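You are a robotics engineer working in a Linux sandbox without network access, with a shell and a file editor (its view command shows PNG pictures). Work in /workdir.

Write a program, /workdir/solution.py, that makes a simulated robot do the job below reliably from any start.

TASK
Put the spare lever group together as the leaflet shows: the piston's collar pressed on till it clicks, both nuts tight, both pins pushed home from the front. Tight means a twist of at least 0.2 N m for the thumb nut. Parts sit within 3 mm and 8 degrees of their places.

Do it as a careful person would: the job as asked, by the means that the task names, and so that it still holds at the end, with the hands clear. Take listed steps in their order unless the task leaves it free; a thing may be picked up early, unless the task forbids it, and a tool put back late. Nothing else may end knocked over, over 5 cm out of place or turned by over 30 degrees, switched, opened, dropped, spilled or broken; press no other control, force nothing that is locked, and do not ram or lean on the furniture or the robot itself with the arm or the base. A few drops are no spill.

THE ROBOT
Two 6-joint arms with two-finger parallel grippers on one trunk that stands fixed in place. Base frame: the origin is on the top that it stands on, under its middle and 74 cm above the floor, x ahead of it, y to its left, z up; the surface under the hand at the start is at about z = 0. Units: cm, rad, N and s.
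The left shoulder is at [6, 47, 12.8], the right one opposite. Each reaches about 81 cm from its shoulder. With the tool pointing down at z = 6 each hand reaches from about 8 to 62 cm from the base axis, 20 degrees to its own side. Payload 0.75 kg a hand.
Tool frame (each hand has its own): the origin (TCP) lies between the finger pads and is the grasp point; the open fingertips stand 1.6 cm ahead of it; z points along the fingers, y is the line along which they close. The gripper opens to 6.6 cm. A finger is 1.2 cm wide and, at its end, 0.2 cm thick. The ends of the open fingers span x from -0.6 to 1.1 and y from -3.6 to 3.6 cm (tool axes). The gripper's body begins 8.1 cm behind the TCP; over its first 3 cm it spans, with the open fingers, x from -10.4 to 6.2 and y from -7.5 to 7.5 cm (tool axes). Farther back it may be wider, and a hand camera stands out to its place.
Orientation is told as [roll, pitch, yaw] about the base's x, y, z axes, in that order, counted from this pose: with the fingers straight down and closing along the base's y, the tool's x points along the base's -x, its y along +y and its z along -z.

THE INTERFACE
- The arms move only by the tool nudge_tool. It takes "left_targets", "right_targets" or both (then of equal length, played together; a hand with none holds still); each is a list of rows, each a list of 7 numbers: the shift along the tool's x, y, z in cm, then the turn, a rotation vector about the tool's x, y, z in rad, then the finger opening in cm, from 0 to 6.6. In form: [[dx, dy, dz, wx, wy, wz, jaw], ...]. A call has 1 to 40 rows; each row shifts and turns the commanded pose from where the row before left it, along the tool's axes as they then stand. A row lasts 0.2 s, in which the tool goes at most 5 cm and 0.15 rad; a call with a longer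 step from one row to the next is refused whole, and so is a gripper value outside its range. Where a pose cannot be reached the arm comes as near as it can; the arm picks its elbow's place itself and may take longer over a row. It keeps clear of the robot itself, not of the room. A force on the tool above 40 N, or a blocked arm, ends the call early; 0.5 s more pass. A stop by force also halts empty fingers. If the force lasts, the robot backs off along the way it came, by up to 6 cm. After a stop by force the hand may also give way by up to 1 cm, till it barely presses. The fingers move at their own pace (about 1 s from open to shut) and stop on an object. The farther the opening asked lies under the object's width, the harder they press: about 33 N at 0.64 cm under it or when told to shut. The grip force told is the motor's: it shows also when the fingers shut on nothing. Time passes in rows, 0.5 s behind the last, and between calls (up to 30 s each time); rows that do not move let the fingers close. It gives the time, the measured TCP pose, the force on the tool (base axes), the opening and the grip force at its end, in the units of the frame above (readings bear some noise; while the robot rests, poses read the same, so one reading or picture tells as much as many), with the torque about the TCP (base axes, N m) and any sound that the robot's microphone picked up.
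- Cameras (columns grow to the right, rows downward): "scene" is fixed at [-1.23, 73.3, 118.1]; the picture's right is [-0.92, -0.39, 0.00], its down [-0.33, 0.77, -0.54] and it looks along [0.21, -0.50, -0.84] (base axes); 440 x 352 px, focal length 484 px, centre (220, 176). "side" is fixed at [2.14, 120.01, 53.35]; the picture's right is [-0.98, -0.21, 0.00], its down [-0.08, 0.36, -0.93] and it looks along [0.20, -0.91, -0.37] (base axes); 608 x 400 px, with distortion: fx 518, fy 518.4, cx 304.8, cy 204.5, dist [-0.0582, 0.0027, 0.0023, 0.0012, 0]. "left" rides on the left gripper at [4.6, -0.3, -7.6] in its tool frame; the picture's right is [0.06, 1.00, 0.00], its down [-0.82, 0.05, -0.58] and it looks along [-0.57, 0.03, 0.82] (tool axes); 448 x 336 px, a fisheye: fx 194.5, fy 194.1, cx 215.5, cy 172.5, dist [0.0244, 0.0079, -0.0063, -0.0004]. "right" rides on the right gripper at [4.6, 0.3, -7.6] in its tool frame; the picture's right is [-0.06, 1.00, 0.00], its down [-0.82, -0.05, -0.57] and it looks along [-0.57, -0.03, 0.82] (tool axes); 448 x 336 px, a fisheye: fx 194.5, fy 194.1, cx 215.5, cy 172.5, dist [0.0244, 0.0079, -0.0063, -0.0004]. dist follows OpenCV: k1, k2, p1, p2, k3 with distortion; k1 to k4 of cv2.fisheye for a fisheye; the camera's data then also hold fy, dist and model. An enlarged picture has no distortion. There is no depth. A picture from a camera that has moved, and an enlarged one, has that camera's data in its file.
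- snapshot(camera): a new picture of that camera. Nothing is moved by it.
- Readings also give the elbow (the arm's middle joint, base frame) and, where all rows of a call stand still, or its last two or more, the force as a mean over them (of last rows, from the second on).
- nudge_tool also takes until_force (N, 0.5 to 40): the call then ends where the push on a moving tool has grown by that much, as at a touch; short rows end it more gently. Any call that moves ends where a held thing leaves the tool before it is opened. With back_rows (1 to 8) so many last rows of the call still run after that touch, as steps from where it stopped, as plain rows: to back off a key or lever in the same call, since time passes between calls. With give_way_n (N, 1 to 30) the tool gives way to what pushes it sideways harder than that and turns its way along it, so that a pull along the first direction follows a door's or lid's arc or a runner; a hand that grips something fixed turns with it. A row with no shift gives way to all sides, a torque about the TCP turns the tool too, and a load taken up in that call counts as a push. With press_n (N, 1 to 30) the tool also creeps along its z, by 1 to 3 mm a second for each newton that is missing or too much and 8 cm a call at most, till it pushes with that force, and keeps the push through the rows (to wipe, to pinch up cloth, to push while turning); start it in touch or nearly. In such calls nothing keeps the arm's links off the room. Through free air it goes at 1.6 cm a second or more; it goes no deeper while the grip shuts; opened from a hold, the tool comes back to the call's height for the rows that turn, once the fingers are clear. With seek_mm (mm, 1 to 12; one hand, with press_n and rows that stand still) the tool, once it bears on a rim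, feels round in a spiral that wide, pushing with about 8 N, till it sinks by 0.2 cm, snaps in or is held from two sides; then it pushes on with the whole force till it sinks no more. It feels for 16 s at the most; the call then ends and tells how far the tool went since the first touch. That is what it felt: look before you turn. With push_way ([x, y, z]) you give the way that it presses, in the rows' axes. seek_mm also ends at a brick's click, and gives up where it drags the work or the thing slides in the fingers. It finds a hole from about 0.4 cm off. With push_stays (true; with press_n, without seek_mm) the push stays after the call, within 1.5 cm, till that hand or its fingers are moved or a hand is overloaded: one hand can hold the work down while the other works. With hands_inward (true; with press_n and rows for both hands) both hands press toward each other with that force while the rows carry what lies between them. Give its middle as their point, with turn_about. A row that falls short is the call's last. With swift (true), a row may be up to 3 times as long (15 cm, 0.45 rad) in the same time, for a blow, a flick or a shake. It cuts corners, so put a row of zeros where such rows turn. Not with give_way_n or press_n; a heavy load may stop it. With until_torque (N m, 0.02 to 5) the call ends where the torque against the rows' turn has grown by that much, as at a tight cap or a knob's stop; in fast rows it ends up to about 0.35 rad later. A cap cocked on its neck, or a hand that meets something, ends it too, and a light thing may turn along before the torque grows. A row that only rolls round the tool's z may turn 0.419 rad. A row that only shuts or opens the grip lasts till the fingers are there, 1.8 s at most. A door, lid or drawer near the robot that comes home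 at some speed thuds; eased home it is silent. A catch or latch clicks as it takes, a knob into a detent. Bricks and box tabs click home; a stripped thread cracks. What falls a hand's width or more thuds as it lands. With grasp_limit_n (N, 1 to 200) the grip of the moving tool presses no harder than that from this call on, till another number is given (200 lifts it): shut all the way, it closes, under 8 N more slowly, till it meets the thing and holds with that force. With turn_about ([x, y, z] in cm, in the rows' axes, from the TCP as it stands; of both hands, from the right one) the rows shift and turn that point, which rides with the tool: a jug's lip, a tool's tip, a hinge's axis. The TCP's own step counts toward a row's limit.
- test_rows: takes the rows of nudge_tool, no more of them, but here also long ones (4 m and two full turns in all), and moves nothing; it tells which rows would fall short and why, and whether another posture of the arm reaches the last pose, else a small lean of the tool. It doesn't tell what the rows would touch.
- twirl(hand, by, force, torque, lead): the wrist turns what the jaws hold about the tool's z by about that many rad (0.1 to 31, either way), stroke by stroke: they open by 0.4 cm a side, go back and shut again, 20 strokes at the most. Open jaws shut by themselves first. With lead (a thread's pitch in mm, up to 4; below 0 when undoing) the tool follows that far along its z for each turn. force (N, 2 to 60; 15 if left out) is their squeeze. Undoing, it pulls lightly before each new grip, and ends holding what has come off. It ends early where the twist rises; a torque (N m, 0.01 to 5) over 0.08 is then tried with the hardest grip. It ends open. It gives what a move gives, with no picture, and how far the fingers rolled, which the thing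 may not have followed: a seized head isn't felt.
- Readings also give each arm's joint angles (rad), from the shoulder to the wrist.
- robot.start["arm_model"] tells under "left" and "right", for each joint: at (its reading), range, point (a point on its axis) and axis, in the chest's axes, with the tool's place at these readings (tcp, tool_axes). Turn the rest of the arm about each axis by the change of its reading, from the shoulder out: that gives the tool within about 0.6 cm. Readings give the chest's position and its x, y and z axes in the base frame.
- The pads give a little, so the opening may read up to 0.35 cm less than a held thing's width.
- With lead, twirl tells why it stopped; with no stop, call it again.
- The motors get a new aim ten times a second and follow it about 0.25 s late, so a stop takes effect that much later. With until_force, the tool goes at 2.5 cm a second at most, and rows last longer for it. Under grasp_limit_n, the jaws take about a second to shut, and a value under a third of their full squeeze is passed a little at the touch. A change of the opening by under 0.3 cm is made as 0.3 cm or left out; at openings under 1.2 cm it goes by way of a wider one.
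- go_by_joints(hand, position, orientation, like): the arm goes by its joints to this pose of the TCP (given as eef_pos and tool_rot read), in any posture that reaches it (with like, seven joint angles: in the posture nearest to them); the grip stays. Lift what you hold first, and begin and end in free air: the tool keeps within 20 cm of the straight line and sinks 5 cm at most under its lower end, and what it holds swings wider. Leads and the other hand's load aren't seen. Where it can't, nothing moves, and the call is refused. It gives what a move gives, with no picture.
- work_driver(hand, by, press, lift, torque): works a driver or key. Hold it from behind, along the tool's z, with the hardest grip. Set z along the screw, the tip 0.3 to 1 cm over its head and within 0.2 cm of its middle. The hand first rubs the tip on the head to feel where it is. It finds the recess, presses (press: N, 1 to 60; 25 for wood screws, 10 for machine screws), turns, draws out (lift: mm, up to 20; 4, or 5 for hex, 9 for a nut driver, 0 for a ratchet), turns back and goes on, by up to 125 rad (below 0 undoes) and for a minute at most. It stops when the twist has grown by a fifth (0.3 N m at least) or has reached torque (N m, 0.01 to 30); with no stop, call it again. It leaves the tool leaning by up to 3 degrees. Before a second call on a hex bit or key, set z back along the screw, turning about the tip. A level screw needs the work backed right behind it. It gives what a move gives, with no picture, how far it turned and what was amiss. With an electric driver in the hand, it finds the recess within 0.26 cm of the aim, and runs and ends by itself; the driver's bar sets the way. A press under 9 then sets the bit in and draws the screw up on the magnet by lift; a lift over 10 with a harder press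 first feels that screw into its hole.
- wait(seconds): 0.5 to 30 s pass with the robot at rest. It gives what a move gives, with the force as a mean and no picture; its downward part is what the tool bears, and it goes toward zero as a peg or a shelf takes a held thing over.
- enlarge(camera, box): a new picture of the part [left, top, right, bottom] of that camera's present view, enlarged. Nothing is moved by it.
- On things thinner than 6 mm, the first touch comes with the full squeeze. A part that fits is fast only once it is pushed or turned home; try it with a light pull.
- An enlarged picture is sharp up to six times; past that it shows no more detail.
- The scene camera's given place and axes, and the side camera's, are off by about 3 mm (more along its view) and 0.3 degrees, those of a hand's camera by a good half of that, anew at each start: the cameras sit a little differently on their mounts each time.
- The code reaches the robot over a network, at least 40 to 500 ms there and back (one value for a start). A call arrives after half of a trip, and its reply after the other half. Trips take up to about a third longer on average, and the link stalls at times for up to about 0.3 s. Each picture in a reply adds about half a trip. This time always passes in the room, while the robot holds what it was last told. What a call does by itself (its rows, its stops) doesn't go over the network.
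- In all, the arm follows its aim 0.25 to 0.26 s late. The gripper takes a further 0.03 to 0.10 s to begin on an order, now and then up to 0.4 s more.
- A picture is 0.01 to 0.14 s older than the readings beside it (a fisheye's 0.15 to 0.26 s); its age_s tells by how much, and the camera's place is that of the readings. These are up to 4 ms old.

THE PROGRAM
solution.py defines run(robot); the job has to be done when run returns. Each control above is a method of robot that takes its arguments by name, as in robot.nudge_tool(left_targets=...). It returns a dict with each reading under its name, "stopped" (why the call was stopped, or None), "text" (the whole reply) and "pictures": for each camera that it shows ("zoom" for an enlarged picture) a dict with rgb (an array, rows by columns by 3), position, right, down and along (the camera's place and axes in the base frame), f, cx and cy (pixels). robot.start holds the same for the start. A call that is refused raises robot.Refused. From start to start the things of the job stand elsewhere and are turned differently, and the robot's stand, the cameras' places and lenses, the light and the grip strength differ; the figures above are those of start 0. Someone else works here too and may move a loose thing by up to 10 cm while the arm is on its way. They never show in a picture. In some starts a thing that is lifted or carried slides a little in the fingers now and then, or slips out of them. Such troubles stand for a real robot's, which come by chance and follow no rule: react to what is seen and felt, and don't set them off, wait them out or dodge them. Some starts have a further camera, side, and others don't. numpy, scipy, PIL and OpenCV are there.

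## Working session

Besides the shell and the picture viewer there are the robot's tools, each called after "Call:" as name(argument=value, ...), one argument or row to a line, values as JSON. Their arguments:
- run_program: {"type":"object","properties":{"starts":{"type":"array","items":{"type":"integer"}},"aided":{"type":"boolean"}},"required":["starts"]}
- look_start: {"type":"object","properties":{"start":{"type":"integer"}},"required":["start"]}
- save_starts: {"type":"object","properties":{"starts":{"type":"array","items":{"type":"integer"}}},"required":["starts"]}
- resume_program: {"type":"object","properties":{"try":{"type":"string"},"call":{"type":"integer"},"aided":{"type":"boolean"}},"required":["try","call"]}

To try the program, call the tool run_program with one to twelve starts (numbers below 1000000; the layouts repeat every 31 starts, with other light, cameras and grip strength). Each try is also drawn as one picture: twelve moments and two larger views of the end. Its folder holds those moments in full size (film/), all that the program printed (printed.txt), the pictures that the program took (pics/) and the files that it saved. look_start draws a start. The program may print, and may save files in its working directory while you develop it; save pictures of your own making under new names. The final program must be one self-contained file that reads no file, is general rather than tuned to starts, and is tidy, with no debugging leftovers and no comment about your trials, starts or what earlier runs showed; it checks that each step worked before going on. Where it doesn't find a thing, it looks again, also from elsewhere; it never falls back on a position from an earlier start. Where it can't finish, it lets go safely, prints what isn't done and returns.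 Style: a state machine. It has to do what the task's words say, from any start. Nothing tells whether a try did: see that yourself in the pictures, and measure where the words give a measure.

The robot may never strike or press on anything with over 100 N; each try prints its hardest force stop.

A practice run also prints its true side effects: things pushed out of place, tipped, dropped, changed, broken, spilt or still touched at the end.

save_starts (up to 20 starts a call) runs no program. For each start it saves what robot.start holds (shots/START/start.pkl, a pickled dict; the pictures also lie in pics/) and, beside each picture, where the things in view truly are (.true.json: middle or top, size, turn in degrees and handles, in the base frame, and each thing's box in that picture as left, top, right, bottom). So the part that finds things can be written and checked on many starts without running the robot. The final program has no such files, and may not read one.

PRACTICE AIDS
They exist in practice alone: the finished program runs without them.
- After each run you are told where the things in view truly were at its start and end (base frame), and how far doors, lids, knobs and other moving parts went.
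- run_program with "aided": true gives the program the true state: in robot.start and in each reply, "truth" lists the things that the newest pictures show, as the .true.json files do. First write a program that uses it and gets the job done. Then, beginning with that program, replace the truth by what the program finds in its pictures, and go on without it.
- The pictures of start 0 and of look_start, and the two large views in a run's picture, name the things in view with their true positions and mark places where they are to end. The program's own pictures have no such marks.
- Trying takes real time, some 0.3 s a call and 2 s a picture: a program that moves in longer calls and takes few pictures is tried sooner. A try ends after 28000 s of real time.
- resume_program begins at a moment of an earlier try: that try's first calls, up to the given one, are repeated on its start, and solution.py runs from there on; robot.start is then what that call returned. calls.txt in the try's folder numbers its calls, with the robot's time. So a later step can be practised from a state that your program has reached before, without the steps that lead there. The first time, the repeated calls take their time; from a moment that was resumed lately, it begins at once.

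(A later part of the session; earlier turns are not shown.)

```bash
cd /workdir; cat src/f_arms.py src/g_plan.py
```

```text
# ---------------------------------------------------------------- the arms

UPPER_ARM, ELBOW_SET, FOREARM, HAND = 30.585, 0.1961, 30.0, 19.97
JOINT_LOW = np.array([-2.9, -1.6, ELBOW_SET + 0.44, -2.9, 0.3, -2.9])
JOINT_HIGH = np.array([2.9, 1.14, 2.9, 2.9, 2.12, 2.9])
JOINT_SLACK = np.array([0.1, 0.06, 0.16, 0.1, 0.06, 0.1])  # what is left beyond the limits that plans keep to
ELBOW_OUTWARD, WRIST_FROM_WAIST = 11.0, 10.0


def arm_frames(shoulder, q):
    """The tool's pose for these joint angles, with a point on each joint's axis and that axis."""
    waist = rot_z(q[0])
    forearm = waist @ rot_y(q[1] + q[2])
    elbow = shoulder + waist @ rot_y(q[1] + ELBOW_SET)[:, 2] * UPPER_ARM
    wrist = elbow + forearm[:, 2] * FOREARM
    rolled = forearm @ rot_z(q[3])
    R = rolled @ rot_y(q[4]) @ rot_z(q[5])
    return (frame(R, wrist + R[:, 2] * HAND), [shoulder, shoulder, elbow, wrist, wrist, wrist],
            [UP, waist[:, 1], waist[:, 1], forearm[:, 2], rolled[:, 1], R[:, 2]])


def arm_angles(shoulder, pose):
    """The joint angles for a pose, with the elbow up and the wrist bent forward; out of reach, the arm is straight."""
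    x, y, z = pose[:3, 3] - pose[:3, 2] * HAND - shoulder
    c = (x * x + y * y + z * z - UPPER_ARM ** 2 - FOREARM ** 2) / (2 * UPPER_ARM * FOREARM)
    bend = math.acos(min(1.0, max(-1.0, c)))
    waist = math.atan2(y, x)
    rise = math.atan2(math.hypot(x, y), z) - math.atan2(FOREARM * math.sin(bend), UPPER_ARM + FOREARM * math.cos(bend))
    N = (rot_z(waist) @ rot_y(rise + bend)).T @ pose[:3, :3]
    return np.array([waist, rise - ELBOW_SET, bend + ELBOW_SET, math.atan2(N[1, 2], N[0, 2]),
                     math.acos(min(1.0, max(-1.0, N[2, 2]))), math.atan2(N[2, 1], -N[2, 0])])


def wrist_reach(q):
    return UPPER_ARM * math.sin(q[1] + ELBOW_SET) + FOREARM * math.sin(q[1] + q[2])


def usual_band(q):
    """How far friction lets each joint trail its aim; at the shoulder that grows with the weight that it bears."""
    return np.radians([0.14, 0.21 + 0.0194 * wrist_reach(q), 0.43, 0.13, 0.22, 0.16])


class Arm:
    """An arm whose joints stand off their readings by `offsets`, and trail their `aim` by `friction` usual bands."""

    USUAL_SAG = np.radians([0.2, 0.4, 0.4, 0.2, 0.3, 0.2])

    def __init__(self, name, start, belief):
        self.name, self.belief = name, belief
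        self.shoulder = np.round(start["chest position"], 1) + start["arm_model"][name]["point"][1]
        self.offsets, self.slot = np.zeros(6), belief.enrol(self)
        belief.restart(self, np.diag([0.02, 0.015, 0.02, 0.045, 0.035, 0.035]) ** 2)
        self.jaw, self.held, self.grip_width, self.lane = JAW_MAX, None, 0.0, UP
        self.read(start)
        self.friction, self.drag_cov = np.ones(6), np.zeros((12, 12))
        self.drag_cov[6:, 6:] = np.diag([0.2, 0.08, 0.2, 0.2, 0.2, 0.2]) ** 2 + 0.1 ** 2
        self.forget_aim()
        self.camera = Camera(belief, name, start["pictures"][name], self)
        self.fingers = Node(belief, np.eye(4), spread(0.03, 0.03, 0.004, 0.004), self)

    def read(self, reply):
        roll, pitch, yaw = reply[self.name + "_tool_rot"]
        pose = frame(rot_z(yaw) @ rot_y(pitch) @ rot_x(roll) @ DOWNWARD, reply[self.name + "_eef_pos"])
        self.reading = arm_angles(self.shoulder, pose)
        self.width = reply[self.name + "_width"]
        self.force = np.array(reply.get(self.name + "_mean force", reply[self.name + "_wrist_force"]))
        self.moment = np.array(reply[self.name + "_moment"])

    @property
    def q(self):
        return self.reading + self.offsets

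    def band(self, q):
        return self.friction * usual_band(q)

    def pose_at(self, q):
        return arm_frames(self.shoulder, q)[0]

    def world(self):
        return self.pose_at(self.q)

    def slopes(self, point):
        slopes = np.zeros((6, len(self.belief.cov)))
        _, points, axes = arm_frames(self.shoulder, self.q)
        slopes[:, self.slot] = np.vstack([np.cross(axes, point - np.array(points)).T, np.transpose(axes)])
        return slopes

    def correct(self, step):
        self.offsets = self.offsets + step

    def excess(self, q):
        """The share of the slack that a posture uses up: at a joint, with the wrist over the waist or the elbow far out."""
        reading = q - self.offsets
        outward = UPPER_ARM * math.sin(q[1]) * math.sin(q[0]) * np.sign(self.shoulder[1])
        return max((np.maximum(JOINT_LOW - reading, reading - JOINT_HIGH) / JOINT_SLACK).max(),
                   (WRIST_FROM_WAIST - wrist_reach(q)) / 3, outward - ELBOW_OUTWARD)

    def reach(self, pose, slack=0.0):
        """The joint angles for a true pose, or None if they would use more than this share of the slack."""
        q = arm_angles(self.shoulder, pose)
        return q if self.excess(q) <= slack else None

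    def outline_at(self, q, width):
        """Points on the fingers, on the rest of the hand and along the arm's middle line, in the base frame."""
        pose, points, _ = arm_frames(self.shoulder, q)
        links = np.vstack([np.linspace(points[1], points[2], 7)[4:], np.linspace(points[2], points[3], 9)])
        return carry(pose, finger_points(width)), carry(pose, PALM_SKIN), links

    def solids(self):
        pose, points, _ = arm_frames(self.shoulder, self.q)
        solids = posed(pose, PALM + [block(-2.9, 2.5, -6.1, 6.1, -7.7, 1.6)])
        for a, b in ((points[1], points[2]), (points[2], points[3])):
            solids.append(column(5.0, -4.0, norm(b - a) + 3.0, at=frame(turn_onto(UP, unit(b - a)), a)))
        return solids

    def jacobian(self, point):
        return self.slopes(point)[:, self.slot]

    def forget_aim(self):
        """After a move that the robot ended itself, the aim is only known to lie within the band."""
        self.aim, self.way = self.reading.copy(), np.zeros(6)
        self.drag_cov[:6] = self.drag_cov[:, :6] = 0
        self.drag_cov[:6, :6] = np.diag(self.band(self.q) ** 2)

    def lose_aim(self):
        """After a move that fell short, the aim may be anywhere near."""
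        self.forget_aim()
        self.doubt_aim([3.0] * 6)

    def doubt_aim(self, degrees):
        self.drag_cov[:6, :6] += np.diag(np.radians(degrees) ** 2)

    def rows_through(self, postures, speed):
        """Rows along straight lines in joint space, with the aim of each joint that moves led by its friction."""
        here = self.reading
        aims = [self.pose_at(self.aim)]
        for q in postures:
            change = q - self.offsets - here
            self.way = np.sign(change) * (np.abs(change) > 3e-4)
            lead = self.way * self.band(q)
            for count in itertools.count(max(1, int(np.abs(change).max() / 0.14))):
                t = np.arange(1, count + 1) / count
                t = t if count < 4 or len(postures) > 4 else t - 0.1 * np.sin(2 * math.pi * t)
                leg = [self.pose_at(here + change * s + lead) for s in t]
                steps = [gap(a, b) for a, b in zip([self.pose_at(here + lead)] + leg, leg)]
                if all(norm(s[:3]) < speed and norm(s[3:]) < 0.135 for s in steps):
                    break
            aims, here = aims + leg, here + change
            self.aim = here + lead
        return rows_between(aims)

    def rows_to_rest(self):
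        """A row that takes the friction's lead out of the aim, so that the joints do not creep on."""
        led, self.aim = self.aim, self.reading.copy()
        return rows_between([self.pose_at(led), self.pose_at(self.aim)])

    def scatter(self):
        """The covariance by which the joints' aim differs from call to call."""
        back = np.linalg.inv(self.jacobian(self.world()[:3, 3]))
        return back @ spread(0.06, 0.06, 0.002, 0.002) @ back.T

    def book(self, far, free):
        """Learn from where the joints came to rest: each one that was driven trails its aim by its band."""
        scatter = self.scatter()
        self.drag_cov[:6, :6] += scatter * (0.08 if free else 0.4) + far * np.diag(self.USUAL_SAG ** 2)
        self.drag_cov[6:, 6:] += far * np.diag([0.12, 0.05, 0.12, 0.12, 0.12, 0.12]) ** 2
        driven = self.way != 0
        if driven.any():
            H = np.c_[np.eye(6), -np.diag(self.way * usual_band(self.q))][driven]
            gain = self.drag_cov @ H.T @ np.linalg.inv(H @ self.drag_cov @ H.T + scatter[driven][:, driven])
            step = gain @ (self.reading - self.aim + self.way * self.band(self.q))[driven]
            self.drag_cov -= gain @ H @ self.drag_cov
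            self.aim = self.aim + step[:6]
            self.friction = np.clip(self.friction + step[6:] * free, 0.4, 1.9)

    def step_toward(self, goal, point, way, along):
        """The posture that brings `point` surest onto its goal; friction holds the joints that are not driven.

        `along` is the error along `way` that is as bad as half a millimetre across it.
        """
        here = self.world()
        spot = carry(here, point)
        weights = np.zeros((6, 6))
        weights[:3, :3] = (EYE - np.outer(way, way)) / 0.05 + np.outer(way, way) / along
        weights[3:, 3:] = EYE / 0.009
        slopes = weights @ self.jacobian(spot)
        wanted = weights @ np.r_[carry(goal, point) - spot, gap(here, goal)[3:]]
        scatter, usual = self.scatter(), usual_band(self.q)
        shaken = np.clip(1 - 0.6 * self.band(self.q) / np.sqrt(np.diag(scatter)), 0, 1)
        options = []
        for used in itertools.product((False, True), repeat=6):
            used, change = np.array(used), np.zeros(6)
            change[used] = np.linalg.lstsq(slopes[:, used], wanted, rcond=None)[0]
            H = slopes @ (np.c_[np.eye(6), -np.diag(np.sign(change) * usual)] * used[:, None])
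            S = slopes * np.where(used, 1, shaken)
            doubt = np.trace(H @ self.drag_cov @ H.T + S @ scatter @ S.T)
            options.append((norm(slopes @ change - wanted) ** 2 + doubt, change))
        return self.q + min(options, key=lambda o: o[0])[1]


def rows_between(poses):
    """The rows that take the tool from the first pose through the others."""
    steps = []
    for a, b in zip(poses, poses[1:]):
        count = int(max(norm(gap(a, b)[:3]) / 4.8, norm(gap(a, b)[3:]) / 0.148)) + 1
        steps += [inv(blend(a, b, i / count)) @ blend(a, b, (i + 1) / count) for i in range(count)]
    return [[*map(float, s[:3, 3]), *map(float, rotvec(s[:3, :3]))] for s in steps]
# ---------------------------------------------------------------- grips

class Grip:
    """The tool's pose in a part's frame, the part's width there, and how much this grip is to be avoided."""

    def __init__(self, pose, width, cost):
        self.pose, self.width, self.cost = pose, width, cost


def pinch(point, width, lean, azimuth=0.0, depth=0.0, cost=0.0, at=np.eye(4), ends=PINCH):
    """A grip from above, leaning about the line along which the fingers close; their ends go `depth` past `point`."""
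    R = rot_z(azimuth) @ DOWNWARD @ rot_y(math.radians(lean))
    return Grip(at @ frame(R, point + R @ (depth * UP - ends)), width, cost)


def pokes(z, width, leans):
    """Poses of the open fingers in which the lower corners of their ends bear on a face at height z."""
    return [pinch((0, 0, z), width, lean, cost=(lean / 16) ** 2, ends=PINCH - (0.45 * np.clip(lean / 10, -1, 1), 0, 0))
            for lean in leans]


ON_ROLL_AXIS = PINCH * (0, 0, 1)


def grips_for(kind):
    def upright(z, width, leans=(0, 8, -8, 16, -16, 24, -24, 32, -32, -40), x=0.0, y=0.0, cost=0.0, depth=0.0, **more):
        return [pinch((x, y, z + (0 if depth else 0.45 * abs(math.sin(math.radians(lean))))), width, lean, depth=depth,
                      cost=cost + (lean / 30) ** 2, **more) for lean in leans]

    if kind is LINER:
        return upright(6.25, 6.0, depth=1.1)
    if kind is PISTON:
        return upright(11.45, 0.8) + [g for a in range(12) for g in upright(9.6, 1.6, azimuth=a * math.pi / 12, cost=0.6)]
    if kind in (SEAL, SPACER):
        return upright(0.25, 2 * kind.high[0])
    if kind is COLLAR:
        return upright(0.7, 2.7)
    if kind is NUT:
        return upright(0.6, 2.6, ends=ON_ROLL_AXIS)
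    if kind is COVER:
        return [g for y in np.arange(-3.5, 3.6, 0.5) for g in upright(
            0.25, 5.8, range(-45, 36, 5), y=y, azimuth=math.pi / 2, cost=(y / 2) ** 2)]
    if kind is LEVER:
        return [g for a in (0, math.pi) for g in upright(-0.3, 1.68, x=1.7, azimuth=a)]
    return [pinch((0, 0, 0.95), 1.38, sign * lean, depth=0.35, cost=((lean - 50) / 40) ** 2 + tip_hidden,
                  at=frame(rot_x(math.pi))) for lean in (75, 65, 55, 45, 30, 15) for sign, tip_hidden in ((-1, 0), (1, 0.7))]


def turns_of(kind, count=24):
    """The turns about its z that leave a part as it is."""
    return [flat(0, 0, 0, a) for a in np.linspace(0, 2 * math.pi, kind.symmetry or count, endpoint=False)]


# ---------------------------------------------------------------- postures and ways

FINGER_ROOM = np.tile(np.minimum(0.25 * (PINCH[2] - FINGER_SKIN[:, 2]), 1.2) + 0.1, 2)
LINK_RADIUS, FREE_AIR, TRAVEL_HEIGHTS = 4.5, 1.8, (17.5, 20.5, 24.0, 28.5)
NO_LOAD = np.zeros((0, 3))
BETWEEN_FINGERS = PINCH - np.outer(np.arange(0, 8, 1.5), UP)


def posture_cost(q):
    """Low for postures far from the joints' limits, above all from a straight elbow, with the forearm little rolled."""
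    near = np.minimum(q - JOINT_LOW, JOINT_HIGH - q) / (0.3, 0.2, 0.3, 0.3, 0.3, 0.4)
    straight = max(0.0, 1.0 + ELBOW_SET - q[2])
    return float((np.maximum(1 - near, 0) ** 2).sum() + 14 * straight ** 2 + 0.03 * q[5] ** 2 + 0.2 * q[3] ** 2)


def link_clearance(arm, links, room):
    away = np.linalg.norm(links[:, :2] - arm.shoulder[:2], axis=1) > 18
    return room.distance(links[away], 10.0).min() - LINK_RADIUS if away.any() else 5.0


def elbow_room(arm, q, width, room, own=None):
    """The least share of the room that each part of the hand would like; `own` is the thing between the fingers."""
    fingers, palm, links = arm.outline_at(q, width)
    shares = [(room.distance(fingers, 2.0) / FINGER_ROOM).min(), room.distance(palm, 3.0).min() / 2.5,
              link_clearance(arm, links, room) / 2.5]
    return min(shares + ([own.distance(palm, 1.5).min() / 1.0] if own else []))


def clearance(arm, q, width, room, load):
    fingers, palm, links = arm.outline_at(q, width)
    points = np.vstack([fingers[::3], palm, carry(arm.pose_at(q), np.vstack([load, BETWEEN_FINGERS]))])
    return min(room.distance(points).min(), link_clearance(arm, links, room) + 1.0)


def leaned_into_reach(arm, tool, pivot, bend=0.62):
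    """The posture for a pose, with the hand leaning about `pivot` if it has to, to reach it or to keep the elbow's `bend`."""
    axis = unit(np.cross(pivot - arm.shoulder, UP)) * np.sign(norm((pivot - arm.shoulder)[:2]) - 32)
    for lean in np.radians(np.arange(0, 39, 1.5)):
        q = arm.reach(shift(*pivot) @ frame(rot(axis * lean)) @ shift(*-pivot) @ tool)
        if q is not None and q[2] > ELBOW_SET + bend:
            return q
    return None


def way_out(arm, tool, back, width, room, load=NO_LOAD, rise=0.0):
    """Postures from a pose out into free air: straight by `back`, then up by `rise` at least. None if there is no way."""
    way = [arm.reach(shift(*back * t) @ tool, 0.8) for t in np.linspace(0, 1, int(norm(back) / 1.5) + 2)]
    if any(q is None for q in way):
        return None
    tool = shift(*back) @ tool
    hanging = carry(tool, np.vstack([load, PINCH]))
    pivot = np.r_[carry(tool, PINCH)[:2], hanging[:, 2].min()]
    for height in np.arange(1.5, 26, 1.5):
        q = leaned_into_reach(arm, shift(z=height) @ tool, pivot + UP * height)
        if q is None or elbow_room(arm, q, width, room) < 0.15:
            return None
        way.append(q)
        if height >= rise and clearance(arm, q, width, room, load) >= FREE_AIR:
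            return way
    return None


class Stand:
    """How an arm stands to hold a part at some pose: the part's turn, the way out from there, and the cost."""

    def __init__(self, turn, way, cost):
        self.turn, self.way, self.cost = turn, way, cost


def best_stand(arm, pose, kind, grip, back, width, room, loaded, limit=9.0, slack=0.0):
    """The best way to hold a part of this kind at `pose` with this grip, or None."""
    options = []
    for turn in turns_of(kind):
        q, drawn_back = (arm.reach(shift(*back * t) @ pose @ turn @ grip.pose, slack) for t in (0, 1))
        if q is not None and drawn_back is not None:
            options.append((max(posture_cost(q), posture_cost(drawn_back)), q, turn))
    own = Room(posed(pose, kind.solids), table=False)
    load = carry(inv(grip.pose), kind.points) if loaded else NO_LOAD
    rated = []
    for cost, q, turn in sorted(options, key=lambda o: o[0]):
        if cost < min([limit] + [r[0] + 0.3 for r in rated]):
            share = elbow_room(arm, q, width, room, own)
            if share > 0.15:
                rated.append((cost + 4 * max(0.0, 1 - share) ** 2 + 20 * max(0.0, 0.27 - share), turn))
    for cost, turn in sorted(rated, key=lambda r: r[0])[:4]:
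        way = cost < limit and way_out(arm, pose @ turn @ grip.pose, back, width, room, load)
        if way and any(way_up(arm, way[-1], width, room, load, height, 1.8) for height in TRAVEL_HEIGHTS[1:3]):
            return Stand(turn, way, cost)
    return None


def lowest(arm, q, load):
    return carry(arm.pose_at(q), np.vstack([load, PINCH]))[:, 2].min()


def lifted(arm, q, load, height):
    """The posture with the hand straight above, leaning if it has to, and all that hangs above `height`."""
    tool, rise = arm.pose_at(q), height - lowest(arm, q, load)
    above = leaned_into_reach(arm, shift(z=rise) @ tool, carry(tool, PINCH) + UP * rise) if rise > 0 else q
    return swung_up(arm, q, load, height) if above is None or np.abs(above - q).max() > 1.0 else above


def swung_up(arm, q, load, height):
    """The posture with the arm swung up about the shoulder till all that hangs is above `height`."""
    q = q.copy()
    while lowest(arm, q, load) < height and q[1] > JOINT_LOW[1] + 0.3:
        q[1] -= 0.03
        q[4] = min(q[4] + 0.03, max(q[4], JOINT_HIGH[4] - 0.05))
        if q[1] + q[2] > 2.2:
            q[2] -= 0.03
            q[4] = min(q[4] + 0.03, JOINT_HIGH[4] - 0.05)
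    return q


def free_way(arm, postures, width, room, load, margin):
    """Whether straight lines in joint space through these postures keep clear by `margin`, or less near the ends."""
    ends = [(arm.pose_at(q)[:3, 3], clearance(arm, q, width, room, load) - 0.4) for q in (postures[0], postures[-1])]
    slack = max(0.3, arm.excess(postures[0]), arm.excess(postures[-1]))
    for a, b in zip(postures, postures[1:]):
        count = int(np.abs((b - a) * (55, 55, 40, 20, 20, 12)).max() / 2.0) + 1
        for t in np.arange(1, count + 1) / count:
            q = a + (b - a) * t
            wanted = min([margin] + [spare + 0.2 * norm(arm.pose_at(q)[:3, 3] - end) for end, spare in ends])
            if arm.excess(q) > slack + 0.01 or clearance(arm, q, width, room, load) < wanted:
                return False
    return True


def way_up(arm, q, width, room, load, height, margin):
    """Postures from `q` in free air up to a height, by a step aside if something overhangs. None if there is no way."""
    def climbs():
        yield [lifted(arm, q, load, height)]
        yield [swung_up(arm, q, load, height)]
        for distance, angle in itertools.product((3, 6, 10), np.arange(8) * math.pi / 4):
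            aside = arm.reach(shift(*rot_z(angle)[:, 0] * distance + UP * 1.5) @ arm.pose_at(q))
            if aside is not None:
                yield [aside, lifted(arm, aside, load, height)]

    for stops in climbs():
        if (arm.excess(stops[-1]) <= max(0.3, arm.excess(q)) and clearance(arm, stops[-1], width, room, load) > margin
                and free_way(arm, [q, *stops], width, room, load, margin)):
            return stops
    return None


def route(arm, goal, width, room, load):
    """The postures up and over the top of what stands on the table, and those down to `goal`; None if there is no way."""
    start = arm.q
    if norm(arm.pose_at(start)[:3, 3] - arm.pose_at(goal)[:3, 3]) < 7 and free_way(arm, [start, goal], width, room, load, 3.0):
        return [], [goal]
    for margin, height in itertools.product((3.0, 1.5), TRAVEL_HEIGHTS):
        up = way_up(arm, start, width, room, load, height, margin)
        down = up and way_up(arm, goal, width, room, load, height, margin)
        for pull in (0, 0.3, 0.6) if down else ():
            drawn = [np.clip(swung_up(arm, q + (0, -pull, pull, 0, 0, 0), load, height), JOINT_LOW, JOINT_HIGH)
                     for q in (up[-1], down[-1]) if pull]
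            if free_way(arm, [up[-1], *drawn, down[-1]], width, room, load, margin):
                return [*up, *drawn, down[-1]], [*down[:-1], goal]
    return None
```

```bash
cd /workdir; cat src/h_moves.py src/h_views.py
```

```text
# ---------------------------------------------------------------- planning to move a part

RELAY_COST = 2.0


class Place:
    """Where a part is to rest: a pose on `holder`, or on the table if there is none.

    The part comes along `axis` from `back` cm away and is let go `drop` cm before it is there.
    `gates` are the distances on that way at which it meets an opening.
    """

    def __init__(self, holder, pose, back, drop=0.05, gates=(), axis=UP):
        self.holder, self.pose, self.back, self.drop, self.gates, self.axis = holder, pose, back, drop, gates, axis

    def way(self):
        return self.holder.world()[:3, :3] @ self.axis if self.holder else self.axis

    def world(self, distance=0.0):
        return shift(*self.way() * distance) @ (self.holder.world() @ self.pose if self.holder else self.pose)

    def has_entered(self, pose):
        """Whether a part at this pose is past the first gate."""
        off = (pose - self.world())[:3, 3]
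        along = off @ self.way()
        return bool(self.gates) and along < self.gates[0] - 0.3 and norm(off - along * self.way()) < 0.8


class Move:
    """An arm and a grip to bring a part to a place, with how the arm stands to take it."""

    def __init__(self, arm, grip, place, take, cost):
        self.arm, self.grip, self.place, self.take, self.cost = arm, grip, place, take, cost


def wide_for(grip):
    return min(grip.width + 1.4, JAW_MAX)


def loose_for(grip):
    return min(grip.width + 0.7, JAW_MAX)


def way_off(kind, pose, grip, berth):
    """The straight way by which a part is taken up; the open fingers come by it too."""
    if berth:
        return berth.way() * max(1.0, float((berth.world(berth.back) - pose)[:3, 3] @ berth.way()))
    ends = carry(pose @ grip.pose, PINCH)[2]
    return UP * max(1.0, carry(pose, kind.points)[:, 2].max() - ends + 0.7)


def stand_to_take(arm, kind, pose, grip, room, berth, limit):
    return best_stand(arm, pose, kind, grip, way_off(kind, pose, grip, berth), wide_for(grip), room, True, limit)


def stand_to_leave(arm, kind, place, grip, room, limit, slack=0.0):
    back = place.way() * (place.back - place.drop)
    return best_stand(arm, place.world(place.drop), kind, grip, back, loose_for(grip), room, True, limit, slack)


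def best_move(kind, pose, berth, place, rooms, shunned, limit=9.0):
    """The best way for one of the arms in `rooms` to bring a part from `pose` to its place; None if there is none.

    Grips like those of the `shunned` moves cost more.
    """
    best = None
    for grip, (arm, room) in itertools.product(sorted(grips_for(kind), key=lambda g: g.cost), rooms.items()):
        cost = grip.cost + sum(move.arm is arm and norm(gap(move.grip.pose, grip.pose)[3:]) < 0.2 for move in shunned)
        left = (best.cost if best else limit) - cost
        leave = left > 0 and stand_to_leave(arm, kind, place, grip, room, left)
        take = leave and stand_to_take(arm, kind, pose, grip, room, berth, left - leave.cost)
        if take:
            best = Move(arm, grip, place, take, cost + take.cost + leave.cost)
    return best


def free_spots(kind, rest, room, toward):
    """Places on the table for a part in this pose of `rest`, the roomiest and nearest to `toward` first."""
    yaws = np.arange(8) * math.pi / 4 if kind in (PIN, LEVER) else np.arange(4) * math.pi / 4 if kind.symmetry else [0.0]
    above = Room([], table=False)
    above.back, above.size, above.clutter = room.back, room.size, room.clutter
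    rated = []
    for x, y, yaw in itertools.product(np.arange(8, 48, 2.5), np.arange(-30, 31, 2.5), yaws):
        pose = flat(x, y, 0, yaw) @ rest
        free = above.distance(carry(pose, kind.points[::4]), 6.0).min()
        if free > 2.0:
            rated.append((0.08 * norm(pose[:2, 3] - toward) + 0.25 * (6.0 - free) ** 1.5, pose))
    return [Place(None, pose, 1.5) for _, pose in sorted(rated, key=lambda r: r[0])]


def first_move(thing, place, rooms, shunned):
    """The move that brings a thing to its place, or else to a spot on the table from which that can be done."""
    kind, pose = thing.kind, thing.world()
    best = best_move(kind, pose, thing.berth, place, rooms, shunned)
    cost = best.cost if best else math.inf
    if cost < 3.0:
        return best
    spots = free_spots(kind, rest_of(kind), next(iter(rooms.values())), np.array([18.0, 0.0]))
    tried = []
    for spot in spots:
        if len(tried) >= (4 if cost < math.inf else 24):
            break
        if all(norm(gap(spot.pose, other) * (1, 1, 1, 8, 8, 8)) > 6 for other in tried):
            tried.append(spot.pose)
            first = best_move(kind, pose, thing.berth, spot, rooms, shunned, min(9.0, cost - RELAY_COST))
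            second = first and best_move(kind, spot.pose, None, place, rooms, shunned, min(9.0, cost - RELAY_COST - first.cost))
            if second:
                best, cost = first, first.cost + second.cost + RELAY_COST
    return best


# ---------------------------------------------------------------- what stands out from the table

def grid(*ranges):
    return np.stack(np.meshgrid(*(np.arange(*r) for r in ranges), indexing="ij"), -1).astype(float)


WORK_AREA = grid((2, 56.1, 0.5), (-52, 52.1, 0.5), (0, 1)).reshape(-1, 3)
TALLEST = 19.5  # of the things on the table, but for boards and walls


def hues(rgb):
    """How green, how warm and how bright each pixel is."""
    r, g, b = np.log(cv2.GaussianBlur(rgb.astype(np.float32), (0, 0), 0.6) + 3).transpose(2, 0, 1)
    return np.dstack([g - (r + b) / 2, r - b, g])


class View:
    """A picture, with the pixels that show the bare table, dark things, and anything but the robot."""

    def __init__(self, picture, camera, robot_solids):
        self.picture, self.camera = picture, camera
        self.reading = camera.holder and camera.holder.reading.copy()
        self.open = ~self.covered(robot_solids, 2)
        if camera.holder:
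            tips = picture.project(carry(inv(camera.pose), [PINCH + (0, s * camera.holder.width / 2, 0) for s in (-1, 1)]))
            v, u = np.indices(self.open.shape)
            margin = 0.03 * picture.f[0]
            between = (u > tips[0, 0] + margin) & (u < tips[1, 0] - margin) & (v < picture.centre[1] + 0.5 * picture.f[0])
            self.open &= between | (v < tips[:, 1].min() - margin)
        hue = hues(picture.rgb)
        if camera.table_hue is None:
            seen = self.sample(hue, WORK_AREA[::7])[self.sample(self.open, WORK_AREA[::7])]
            near = (seen[:, 0] > 0.07) & (seen[:, 0] < 0.25) & (seen[:, 1] < 0.8)
            for _ in range(3):
                camera.table_hue = np.median(seen[near], 0) if near.any() else None
                near = near.any() and (np.abs(seen - camera.table_hue) < (0.05, 0.12, 0.6)).all(1)
        off = hue - (9.0 if camera.table_hue is None else camera.table_hue)
        unlike = (off[..., 0] / 0.06) ** 2 + (off[..., 1] / 0.16) ** 2
        like = ((unlike < 0.5) & (np.abs(off[..., 2]) < 0.7)).astype(np.float32)
        shade = cv2.GaussianBlur(off[..., 2].astype(np.float32) * like, (0, 0), 9) / (cv2.GaussianBlur(like, (0, 0), 9) + 0.01)
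        lighter = off[..., 2] - shade
        self.table = unlike + (lighter / 0.42) ** 2 < 1
        self.dark = ~self.table & (lighter < -0.1) & (off[..., 1] < 0.3 + 0.3 * lighter ** 2)

    def pose(self):
        """Where the camera was, by what is known now."""
        arm = self.camera.holder
        return arm.pose_at(self.reading + arm.offsets) @ self.camera.pose if arm else self.camera.pose

    def sample(self, image, points):
        """The image's values at points of the base frame; zero for those outside the picture."""
        local = carry(inv(self.pose()), points)
        uv = self.picture.project(local)
        inside = self.picture.shows(uv, 1) & (local[..., 2] > 1)
        u, v = np.moveaxis(np.round(uv * inside[..., None]).astype(int), -1, 0)
        return image[v, u] * inside.reshape(inside.shape + (1,) * (image.ndim - 2))

    def covered(self, solids, margin):
        """The pixels that these solids cover."""
        image, back = np.zeros(self.picture.rgb.shape[:2], np.uint8), inv(self.pose())
        for solid in solids:
            points = carry(back, solid_skin(solid, 3.0))
            uv = self.picture.project(points[points[:, 2] > 0.2 * np.linalg.norm(points, axis=1)])
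            if len(uv) > 2:
                cv2.fillConvexPoly(image, cv2.convexHull(np.round(uv).astype(np.int32)), 1)
        return cv2.dilate(image, np.ones((2 * margin + 1,) * 2)) > 0

    def marks(self, kind):
        """The pixels that may show a part of this kind."""
        if kind in (SEAL, NUT):
            return self.dark
        return ~self.table & ~self.dark if kind is SPACER else ~self.table

    def lacks(self, thing):
        """Whether the bare table shows where a thing is believed to stand."""
        points = thing.points()
        seen = self.sample(self.open, points)
        bare = self.sample(cv2.erode(self.table.astype(np.uint8), np.ones((3, 3))) > 0, points)
        return seen.mean() > 0.5 and bare[seen].mean() > (0.15 if thing.kind in (HEAD, BOARD) else 0.5)

    def likely_poses(self, kind, rest, spots, taken, count):
        """Poses at which a thing in its pose of `rest` is all marked, with little that is marked round its foot."""
        marks, usable = self.marks(kind), self.open & ~taken
        play = max(1, round(0.3 * self.picture.f[0] / max(self.pose()[2, 3], 40.0)))
        wide = cv2.dilate(marks.astype(np.uint8), np.ones((2 * play + 1,) * 2)) > 0
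        body = carry(rest, kind.points)
        inner = body[np.random.default_rng(0).permutation(len(body))[:60]]
        foot = body[body[:, 2] < body[:, 2].min() + 1.3] * (1, 1, 0)
        ways = np.array([rot_z(a)[:, 0] for a in np.arange(24) * math.pi / 12])
        rim = np.array([foot[r > r.max() - 0.02].mean(0) for r in ways @ foot.T]) + ways
        upright = rest[2, 2] > 0.99
        span = 0.0 if upright and kind.symmetry != 1 and kind is not COVER else math.pi * (1 if kind is COVER else 2)
        spots = spots[::1 if kind.radius < 10 else 3]
        spots = spots[self.sample(wide & usable, spots + inner[np.argmin(np.linalg.norm(inner, axis=1))])]
        eye, rated = self.pose()[:3, 3], []
        for yaw in np.arange(0, span + 0.01, 1.1 / min(kind.radius, 11.0)):
            R, here = rot_z(yaw).T, spots
            for point in inner[:12] @ R:
                here = here[~self.sample(self.open & ~wide, here + point)]
            here = here[self.sample(usable, here[:, None] + inner[:12] @ R).mean(1) > 0.6]
            sight = eye - here
            facing = -(sight @ (ways @ R).T) * body[:, 2].max() < sight[:, 2:]
            bare = (self.sample(usable & ~marks, here[:, None] + rim @ R) & facing).sum(1) / facing.sum(1)
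            here, bare = here[bare > 0.35], bare[bare > 0.35]
            seen = self.sample(usable, here[:, None] + inner @ R)
            filled = (self.sample(wide, here[:, None] + inner @ R) & seen).sum(1) / (seen.sum(1) + 0.5)
            score = filled ** 4 * bare
            rated += [(score[i], flat(*here[i], yaw) @ rest) for i in np.argsort(-score)[:20 if span else 400]]
        picked = []
        for score, pose in sorted(rated, key=lambda r: -r[0]):
            if len(picked) < count and score > 0.3 and all(
                    np.linalg.norm(carry(pose, inner) - carry(other, inner), axis=1).mean() > max(2.2, 0.4 * kind.radius)
                    for other in picked):
                picked.append(pose)
        return picked

    def overlap(self, kind, pose, others):
        """How well the marked pixels at and round a thing match its outline, from 0 to 1."""
        eye, body = self.pose()[:3, 3], carry(pose, kind.points)
        shadow = eye + (body - eye) * eye[2] / np.maximum(eye[2] - body[:, 2:], 5.0)
        pitch = max(0.15, np.ptp(shadow, axis=0).max() / 90)
        spots = grid(*((low - 1.5, high + 1.5, pitch) for low, high in zip(shadow.min(0)[:2], shadow.max(0))), (0, 1))[:, :, 0]
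        local = carry(inv(pose), spots.reshape(-1, 3))
        inside = np.any([s.hides(carry(inv(pose), eye), local, 1.01) for s in kind.body], 0).reshape(spots.shape[:2])
        near = (ndimage.distance_transform_edt(~inside) * pitch < 1.3) & self.sample(self.open & ~others, spots)
        marked = self.sample(self.marks(kind), spots) & near
        return (inside & marked).sum() / max((inside & near | marked).sum(), 1)


class Unsurveyed:
    """Before the table has been seen, something tall may stand anywhere on it."""

    @staticmethod
    def distance(points):
        return outside(points[:, 2] - TALLEST, 14.0 - points[:, 0])


class Clutter:
    """The things that are no part of the job, as the space that no view shows to be empty."""

    LOW, HIGH = np.array([4.0, -66.0, 0.0]), np.array([74.0, 66.0, 29.0])

    def __init__(self, views, known):
        cells = grid(*zip(self.LOW, self.HIGH))
        empty = np.zeros(cells.shape[:3], bool)
        for view in views:
            bare = ndimage.distance_transform_edt(view.table & view.open) / view.picture.f[0]
            empty |= view.sample(bare, cells) * np.linalg.norm(cells - view.pose()[:3, 3], axis=-1) > 0.6
        foreign = sum(view.sample(~view.table & view.open & ~view.covered(known, 3), cells[:, :, 0]) * 1 for view in views)
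        apart = Room(known, table=False).distance(cells[:, :, 0].reshape(-1, 3)).reshape(foreign.shape) > 2.0
        foot = ndimage.binary_opening(~empty[:, :, 0] & (foreign >= 2) & apart, np.ones((2, 2)))
        standing = foot[:, :, None] & (np.cumsum(empty, 2) == 0)
        walls = ndimage.maximum_filter(ndimage.uniform_filter(foot * 1.0, 19, mode="nearest") > 0.88, 25)
        towers = ndimage.binary_opening(standing[:, :, 9] & ~walls, np.ones((4, 4)))
        overhang = (ndimage.distance_transform_edt(~towers) < 5.5) & towers.any() & apart
        hanging = ndimage.binary_opening(~empty & overhang[:, :, None] & (cells[..., 2] > 8), np.ones((2, 2, 2)))
        self.solid = standing & walls[:, :, None] | (standing | hanging) & (cells[..., 2] <= TALLEST)
        self.field = ndimage.distance_transform_edt(~self.solid) - 0.5

    def distance(self, points):
        inside = np.clip(points, self.LOW, self.HIGH - 1)
        near = ndimage.map_coordinates(self.field, (inside - self.LOW).T, order=1)
        return np.maximum(near, np.hypot(np.maximum(near, 0), np.linalg.norm(points - inside, axis=1)) - 0.01)
```

```bash
cd /workdir; cat src/i_cell.py src/i_find.py
```

```text
# ---------------------------------------------------------------- the robot and its table

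STILL = [0.0] * 6
BODY_MARGIN = 3.3  # the robot keeps its hands about this far from its own body


class Trouble(Exception):
    """A step did not go as meant."""


class Cell:
    """The robot with what is known of the things before it: moving, looking and gripping."""

    def __init__(self, robot):
        self.robot, self.belief = robot, Belief()
        self.arms = [Arm(name, robot.start, self.belief) for name in ("left", "right")]
        self.fixed_cameras = [Camera(self.belief, name, data) for name, data in robot.start["pictures"].items()
                              if name not in ("left", "right")]
        self.things, self.clutter, self.snapped = [], Unsurveyed, False

    def add(self, kind):
        self.things.append(Thing(self.belief, kind))
        return self.things[-1]

    def other(self, arm):
        return self.arms[arm is self.arms[0]]

    def stands(self, margin=0.0):
        """The parts of the robot that stay where they are."""
        solids = [column(4.7 + margin, 0, 6), column(3.3 + margin, 6, 24)]
        for arm in self.arms:
            at = shift(*arm.shoulder[:2])
            solids += [column(10.5, 0, 0.9, at=at), column(6.5 + margin, 0, 8, at=at), column(5 + margin, 8, 18, at=at)]
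        return solids

    def solids(self, without=()):
        """The solids of the things; one that is lost may still be where it was."""
        return [s for t in self.things if t.placed and t not in without for s in t.solids()]

    def room(self, arm, without=(), alone=False):
        """All that the arm has to keep clear of; `alone` takes the other arm to be out of the way."""
        others = [] if alone else self.other(arm).solids()
        return Room(self.stands(BODY_MARGIN) + self.solids([*without, arm.held]) + others, self.clutter)

    # moving

    def note(self, reply):
        for arm in self.arms:
            arm.read(reply)
        heard = " ".join(line for line in reply["text"].splitlines() if line.startswith("heard"))
        self.snapped |= "snap" in heard or "click" in heard
        return reply

    def attempt(self, arm, rows, **options):
        """Play rows, with the jaw as it is where they do not set it; tells why the robot stopped, if it did."""
        for first in range(0, len(rows), 40):
            targets = [(row + [arm.jaw])[:7] for row in rows[first:first + 40]]
            reply = self.note(self.robot.nudge_tool(**{arm.name + "_targets": targets}, **options))
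            if reply["stopped"]:
                arm.forget_aim()
                return reply["stopped"]
            if "out of reach" in reply["text"]:
                arm.lose_aim()
                return "fell short"
        return ""

    def play(self, arm, rows, **options):
        stopped = self.attempt(arm, rows, **options)
        if stopped:
            raise Trouble(f"the {arm.name} arm {stopped}")

    def drive(self, arm, postures, speed, free=True):
        """Move through postures at `speed` cm a row; unless the way is `free`, a shortfall is taken as a touch."""
        before = arm.q
        self.play(arm, arm.rows_through(postures, speed) + [STILL])
        far, short = np.abs(arm.q - before).max(), gap(arm.world(), arm.pose_at(postures[-1]))
        if norm(short[:3]) > 3.0 or norm(short[3:]) > 0.15:
            arm.lose_aim()
            raise Trouble(f"the {arm.name} arm did not get there")
        if free or norm(short[:3]) < 0.35:
            arm.book(far, free)
        self.belief.loosen(arm, np.eye(6) * 1e-6 * min(1.0, far / 0.5 + 0.01))

    def load_of(self, arm):
        return carry(arm.held.pose, arm.held.kind.points) if arm.held else NO_LOAD

    def route(self, arm, goal):
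        return route(arm, goal, max(arm.width, arm.jaw), self.room(arm), self.load_of(arm))

    def travel(self, arm, goal, on_top=None):
        """Go to a posture in free air; `on_top` is called before the way down."""
        legs = self.route(arm, goal)
        if legs is None:
            raise Trouble(f"no free way for the {arm.name} arm")
        for postures, speed, then in zip(legs, (3.2, 2.5), (on_top, None)):
            postures = [b for a, b in zip([arm.q, *postures], postures) if np.abs(b - a).max() > 0.01]
            if postures:
                self.drive(arm, postures, speed)
            if then:
                then(arm)

    def miss(self, arm, goal, point, way):
        """How far `point` (in the tool's frame) is off its goal across and along `way`, and the turn that is left."""
        here = arm.world()
        off = carry(goal, point) - carry(here, point)
        return norm(off - way * (off @ way)), float(off @ way), norm(gap(here, goal)[3:])

    def step(self, arm, goal, point, way, along, speed, free):
        q = arm.reach(goal, 1.0)
        if q is None:
            raise Trouble(f"out of the {arm.name} arm's reach")
        if np.abs(q - arm.q).max() < 0.05:
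            q = arm.step_toward(goal, point, way, along)
        self.drive(arm, [q], speed, free)

    def settle(self, arm, goal, point=PINCH, way=-UP, tolerance=0.08, slack=0.2, tries=5, speed=0.6):
        """Correct the tool's pose till `point` is within `tolerance` of its goal, and within `slack` along `way`."""
        for _ in range(tries):
            across, along, turn = self.miss(arm, goal, point, way)
            if across < tolerance and abs(along) < slack and turn < 0.012 + 0.05 * tolerance:
                break
            self.step(arm, goal, point, way, 0.6 * slack, speed, True)

    def ease(self, arm, goal, step, point=PINCH):
        """Go straight to a pose in corrected steps, unless something holds the tool back; tells how far is left."""
        first, last = arm.world() @ shift(*point), goal @ shift(*point)
        line = last[:3, 3] - first[:3, 3]
        way, count = unit(line), max(1, int(math.ceil(norm(line) / step - 0.2)))
        for done in range(1, count + 3):
            pose = blend(first, last, min(1.0, done / count)) @ shift(*-np.array(point))
            self.step(arm, pose, point, way, 0.07, 0.35, False)
            short = self.miss(arm, pose, point, way)[1]
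            if short > 0.45 or done >= count and short < 0.12:
                break
        return self.miss(arm, goal, point, way)[1]

    def shove(self, arm, way, distance):
        """Move the arm's aim straight on, whatever holds the tool; tells how far the tool went, or None if it was stopped."""
        before, aim = carry(arm.world(), PINCH), arm.pose_at(arm.aim + arm.offsets)
        goal = arm_angles(arm.shoulder, shift(*way * distance) @ aim) - arm.offsets
        rows = rows_between([arm.pose_at(q) for q in np.linspace(arm.aim, goal, int(abs(distance) / 0.2) + 2)])
        arm.aim = goal
        stopped = self.attempt(arm, rows + [STILL] * 3)
        return None if stopped else float((carry(arm.world(), PINCH) - before) @ way)

    def set_jaw(self, arm, width, rows=1, **options):
        arm.jaw = float(np.clip(width, 0, JAW_MAX))
        self.play(arm, [STILL] * rows, **options)

    # looking

    def picture(self, camera, points=None, least=90):
        """A new picture; enlarged round these points, if there are any."""
        if points is None:
            return Picture(self.robot.snapshot(camera=camera.name)["pictures"][camera.name])
        lens = camera.lens
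        uv = lens.project(carry(inv(camera.world()), points))
        low, high = uv.min(0) - 8, uv.max(0) + 8
        grow = np.maximum(least - (high - low), 0) / 2
        limits = ((lens.centre - (130, 170), lens.centre + (130, 110)) if lens.lens == "fisheye"
                  else ((0, 0), (lens.width, lens.height)))
        low = np.clip(low - grow, np.maximum(limits[0], 0), np.subtract(limits[1], least))
        high = np.clip(high + grow, low + least, limits[1])
        return Picture(self.robot.enlarge(camera=camera.name, box=[int(v) for v in (*low, *high)])["pictures"]["zoom"])

    def view(self, camera, points=None):
        picture = self.picture(camera, points, 60)
        arms = [s for arm in self.arms if arm is not camera.holder for s in arm.solids()]
        return View(picture, camera, self.stands() + arms)

    def blockers(self, camera, thing):
        """What may hide a part of this thing from the camera, in the camera's axes."""
        back = inv(camera.world())
        found = []
        if camera.holder:
            found.append((inv(camera.pose), finger_body(camera.holder.width)))
        aim = carry(back, thing.middle())
        for other in self.things:
            spot = carry(back, other.middle())
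            apart = math.acos(np.clip(unit(aim) @ unit(spot), -1, 1))
            sizes = sum(math.asin(min(1.0, t.kind.radius / norm(p))) for t, p in ((thing, aim), (other, spot)))
            if other is not thing and not other.lost and apart < sizes + 0.05:
                found.append((back @ other.world(), other.body()))
        return found

    def measure(self, picture, camera, thing, least=0.36, starts=()):
        """Fit a thing to the picture near where it is believed to be, and learn from that; None if it isn't there."""
        expected, blockers = self.belief.expect(camera, thing, thing.kind.radius), self.blockers(camera, thing)
        fits = ([refine(picture, thing.body(), start, *expected[:2], blockers) for start in starts]
                or [locate(picture, thing.body(), *expected[:2], blockers)])
        fit = max(filter(None, fits), key=lambda f: f.score, default=None)
        if fit is None or fit.count < 20 or fit.score < least:
            return None
        off = gap(expected[0], fit.pose)
        if off @ np.linalg.solve(expected[1], off) > 40:
            return None
        self.belief.learn(expected, fit)
        return fit

    def measure_fingers(self, arm):
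        """Learn how the camera sits on the hand from where it sees the fingertips."""
        tips = carry(arm.world(), [(x, y * (arm.width / 2 + 1.5), z) for x, z in ((-1.5, 0), (1.5, 1.6)) for y in (1, -1)])
        picture = self.picture(arm.camera, tips)
        expected = self.belief.expect(arm.camera, arm.fingers, 4.0)
        fit = locate(picture, finger_body(arm.width), *expected[:2])
        if fit and fit.score > 0.55:
            self.belief.learn(expected, fit)


# ---------------------------------------------------------------- finding the parts

STATIONS = [(0, 20), (5, 38), (30, 44), (48, 46), (75, 28), (40, 26)]  # degrees inward and cm from the shoulder
STATION_HEIGHT = 30.0
ALIKE = (LINER, PISTON, SEAL, SPACER, COLLAR)
BOARD_AREA = grid((-10.5, 10.6, 0.4), (-12, 12.1, 0.4), (BOARD_TOP, 1)).reshape(-1, 3)


def station(arm, inward, radius):
    """A posture for looking down on the table."""
    R = rot_z(-math.copysign(math.radians(inward), arm.shoulder[1]))
    return arm_angles(arm.shoulder, frame(R @ DOWNWARD, np.r_[(arm.shoulder + R[:, 0] * radius)[:2], STATION_HEIGHT]))


class Finder(Cell):
    """The cell with the skill of finding things."""

    def park(self, arm):
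        q = station(arm, *STATIONS[0])
        if np.abs(arm.q - q).max() > 0.1:
            self.travel(arm, q)

    def rate(self, view, kind, pose, taken):
        """How well a part of this kind near this pose explains the view, and its pose in the camera's axes."""
        back = inv(view.pose())
        upright = pose[2, 2] > 0.99
        turn = {0: 0.01, 1: 0.08, 2: 0.8 if kind is PISTON else 0.1}[kind.symmetry] if upright else 0.15
        axes = in_axes(back[:3, :3])
        cov = axes @ spread(0.6, 0.5 if view.camera.holder else 0.1, 0.03, turn) @ axes.T
        fit = locate(view.picture, kind.body, back @ pose, cov)
        if fit is None or fit.count < 20:
            return 0.0, None
        return fit.score * view.overlap(kind, view.pose() @ fit.pose, taken), fit.pose

    def spot(self, view, thing, holder=None):
        """Look for a thing in a view, on the table or on the board, and check it in an enlarged picture."""
        kind, camera = thing.kind, view.camera
        known = self.solids([holder, *(t for t in self.things if t.lost)])
        taken = view.covered(known, 0)
        spots = carry(holder.world(), BOARD_AREA) if holder else WORK_AREA
        poses = view.likely_poses(kind, rest_of(kind), spots, taken, 8 if kind.radius > 10 else 5)
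        rated = sorted(((*self.rate(view, kind, pose, taken), pose) for pose in poses), key=lambda r: -r[0])
        for rating, seen, pose in rated[:3]:
            if rating < 0.3:
                break
            rough = view.pose() @ seen
            close = self.view(camera, carry(rough, kind.points))
            taken = close.covered(known, 0)
            rating, seen = self.rate(close, kind, rough, taken)
            rivals = [k for k in ALIKE if k is not kind and kind in ALIKE]
            in_view = close.sample(close.open, carry(rough, kind.points)).mean()
            if rating > 0.42 and in_view > 0.7 and all(self.rate(close, k, rough, taken)[0] < rating for k in rivals):
                if self.adopt(close, thing, seen, pose[2, 3], holder):
                    return True
        return False

    def adopt(self, view, thing, seen, height, holder):
        """Take a pose in the camera's axes, set level at its height, as the place of a thing."""
        M, rest = view.pose() @ seen, rest_of(thing.kind)
        pose = flat(M[0, 3], M[1, 3], height - rest[2, 3], yaw_of(M @ inv(rest))) @ rest
        cov = spread(5.0, 0.02, 0.003, 0.3 if thing.kind.symmetry or thing.kind is PIN else 0.01)
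        thing.put(inv(holder.world()) @ pose if holder else pose, cov, holder)
        thing.found = bool(self.measure(view.picture, view.camera, thing, 0.45, [seen]))
        return thing.found

    def search_with(self, camera):
        """Look for all that is lost in one new view; gives the view."""
        view = self.view(camera)
        board = next(t for t in self.things if t.kind is BOARD)
        for thing in self.missing():
            if thing.kind is NUT and not board.found or self.seen_at_haunt(camera, thing) or self.spot(view, thing):
                continue
            may_be_on_board = thing.kind is NUT or thing.haunts and thing.kind not in (HEAD, BOARD)
            if may_be_on_board and board.found and self.in_sight(camera, board):
                self.spot(self.view(camera, board.points()), thing, board)
        return view

    def seen_at_haunt(self, camera, thing):
        """Look for a lost thing near the places where it is most likely to be."""
        for pose, holder, berth in thing.haunts:
            thing.put(pose, spread(1.0, 0.3 if holder else 0.05, 0.08 if holder else 0.03, 0.1), holder, berth)
            around = (thing.points()[::5, None] + 1.5 * CUBE).reshape(-1, 3)
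            if not thing.lost and self.in_sight(camera, thing):
                if self.measure(self.picture(camera, around, 60), camera, thing, 0.6):
                    return True
            thing.found = False
        return False

    def sight_tongue(self, camera, piston):
        """Find how the piston is turned, from the flat end of its rod."""
        picture = self.picture(camera, carry(piston.world(), CUBE * 1.4 + (0, 0, 11.6)), 60)
        seen = inv(camera.world()) @ piston.world()
        self.belief.loosen(piston, spread(0, 0, 0, 1.0))
        starts = [seen @ flat(0, 0, 0, a) for a in np.radians(np.arange(-75, 91, 15))]
        if not self.measure(picture, camera, piston, 0.36, starts):
            piston.put(piston.pose, spread(0.15, 0.03, 0.004, 0.1), piston.holder, piston.berth)

    def in_sight(self, camera, thing):
        uv = camera.lens.project(carry(inv(camera.world()), thing.middle()))
        if camera.holder:
            return abs(uv[0] - camera.lens.centre[0]) < 110 and 20 < uv[1] < camera.lens.centre[1] - 30
        return bool(camera.lens.shows(uv, 10))

    def glance_round(self, camera, most=4):
        """Measure some things that the camera has in sight, the large ones first."""
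        near = [t for t in self.things if not t.lost and not t.holder and self.in_sight(camera, t)]
        for thing in near[:most]:
            if self.measure(self.picture(camera, thing.points(), 60), camera, thing, 0.5) and thing.kind is PISTON:
                self.sight_tongue(camera, thing)

    def check_table(self, arm):
        """Make sure from above that the things near the hand still stand where they did."""
        view = self.view(arm.camera)
        near = [t for t in self.things if not (t.lost or t.holder) and norm((t.middle() - arm.world()[:3, 3])[:2]) < 25]
        gone = [thing for thing in near if view.lacks(thing)]
        for thing in gone:
            thing.lose()
        if gone:
            raise Trouble("not in its place: " + ", ".join(thing.kind.name for thing in gone))

    def missing(self):
        return [t for t in self.things if not t.found]

    def search(self, whole=False):
        """Look for what is lost from more and more places; for the `whole` round, gives all views."""
        views = []
        for camera in [arm.camera for arm in self.arms if not whole] + self.fixed_cameras:
            if whole or self.missing():
                views.append(self.search_with(camera))
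        for arm, (index, where) in itertools.product(self.arms, enumerate(STATIONS)):
            if not (whole or self.missing()):
                break
            self.park(self.other(arm))
            if self.route(arm, station(arm, *where)) is not None:
                self.travel(arm, station(arm, *where))
                self.glance_round(arm.camera)
                views += [self.search_with(camera) for camera in [arm.camera] + self.fixed_cameras[:1] * (index % 2 == 0)]
        return views

    def survey(self):
        """Find the parts, learn how the arms and cameras stand, and map what else is on the table."""
        for arm in self.arms:
            self.park(arm)
            for width in (1.2, 3.0, JAW_MAX):
                self.set_jaw(arm, width, rows=4)
                self.measure_fingers(arm)
        views = self.search(whole=True)
        self.clutter = Clutter(views, self.stands() + self.solids())
```

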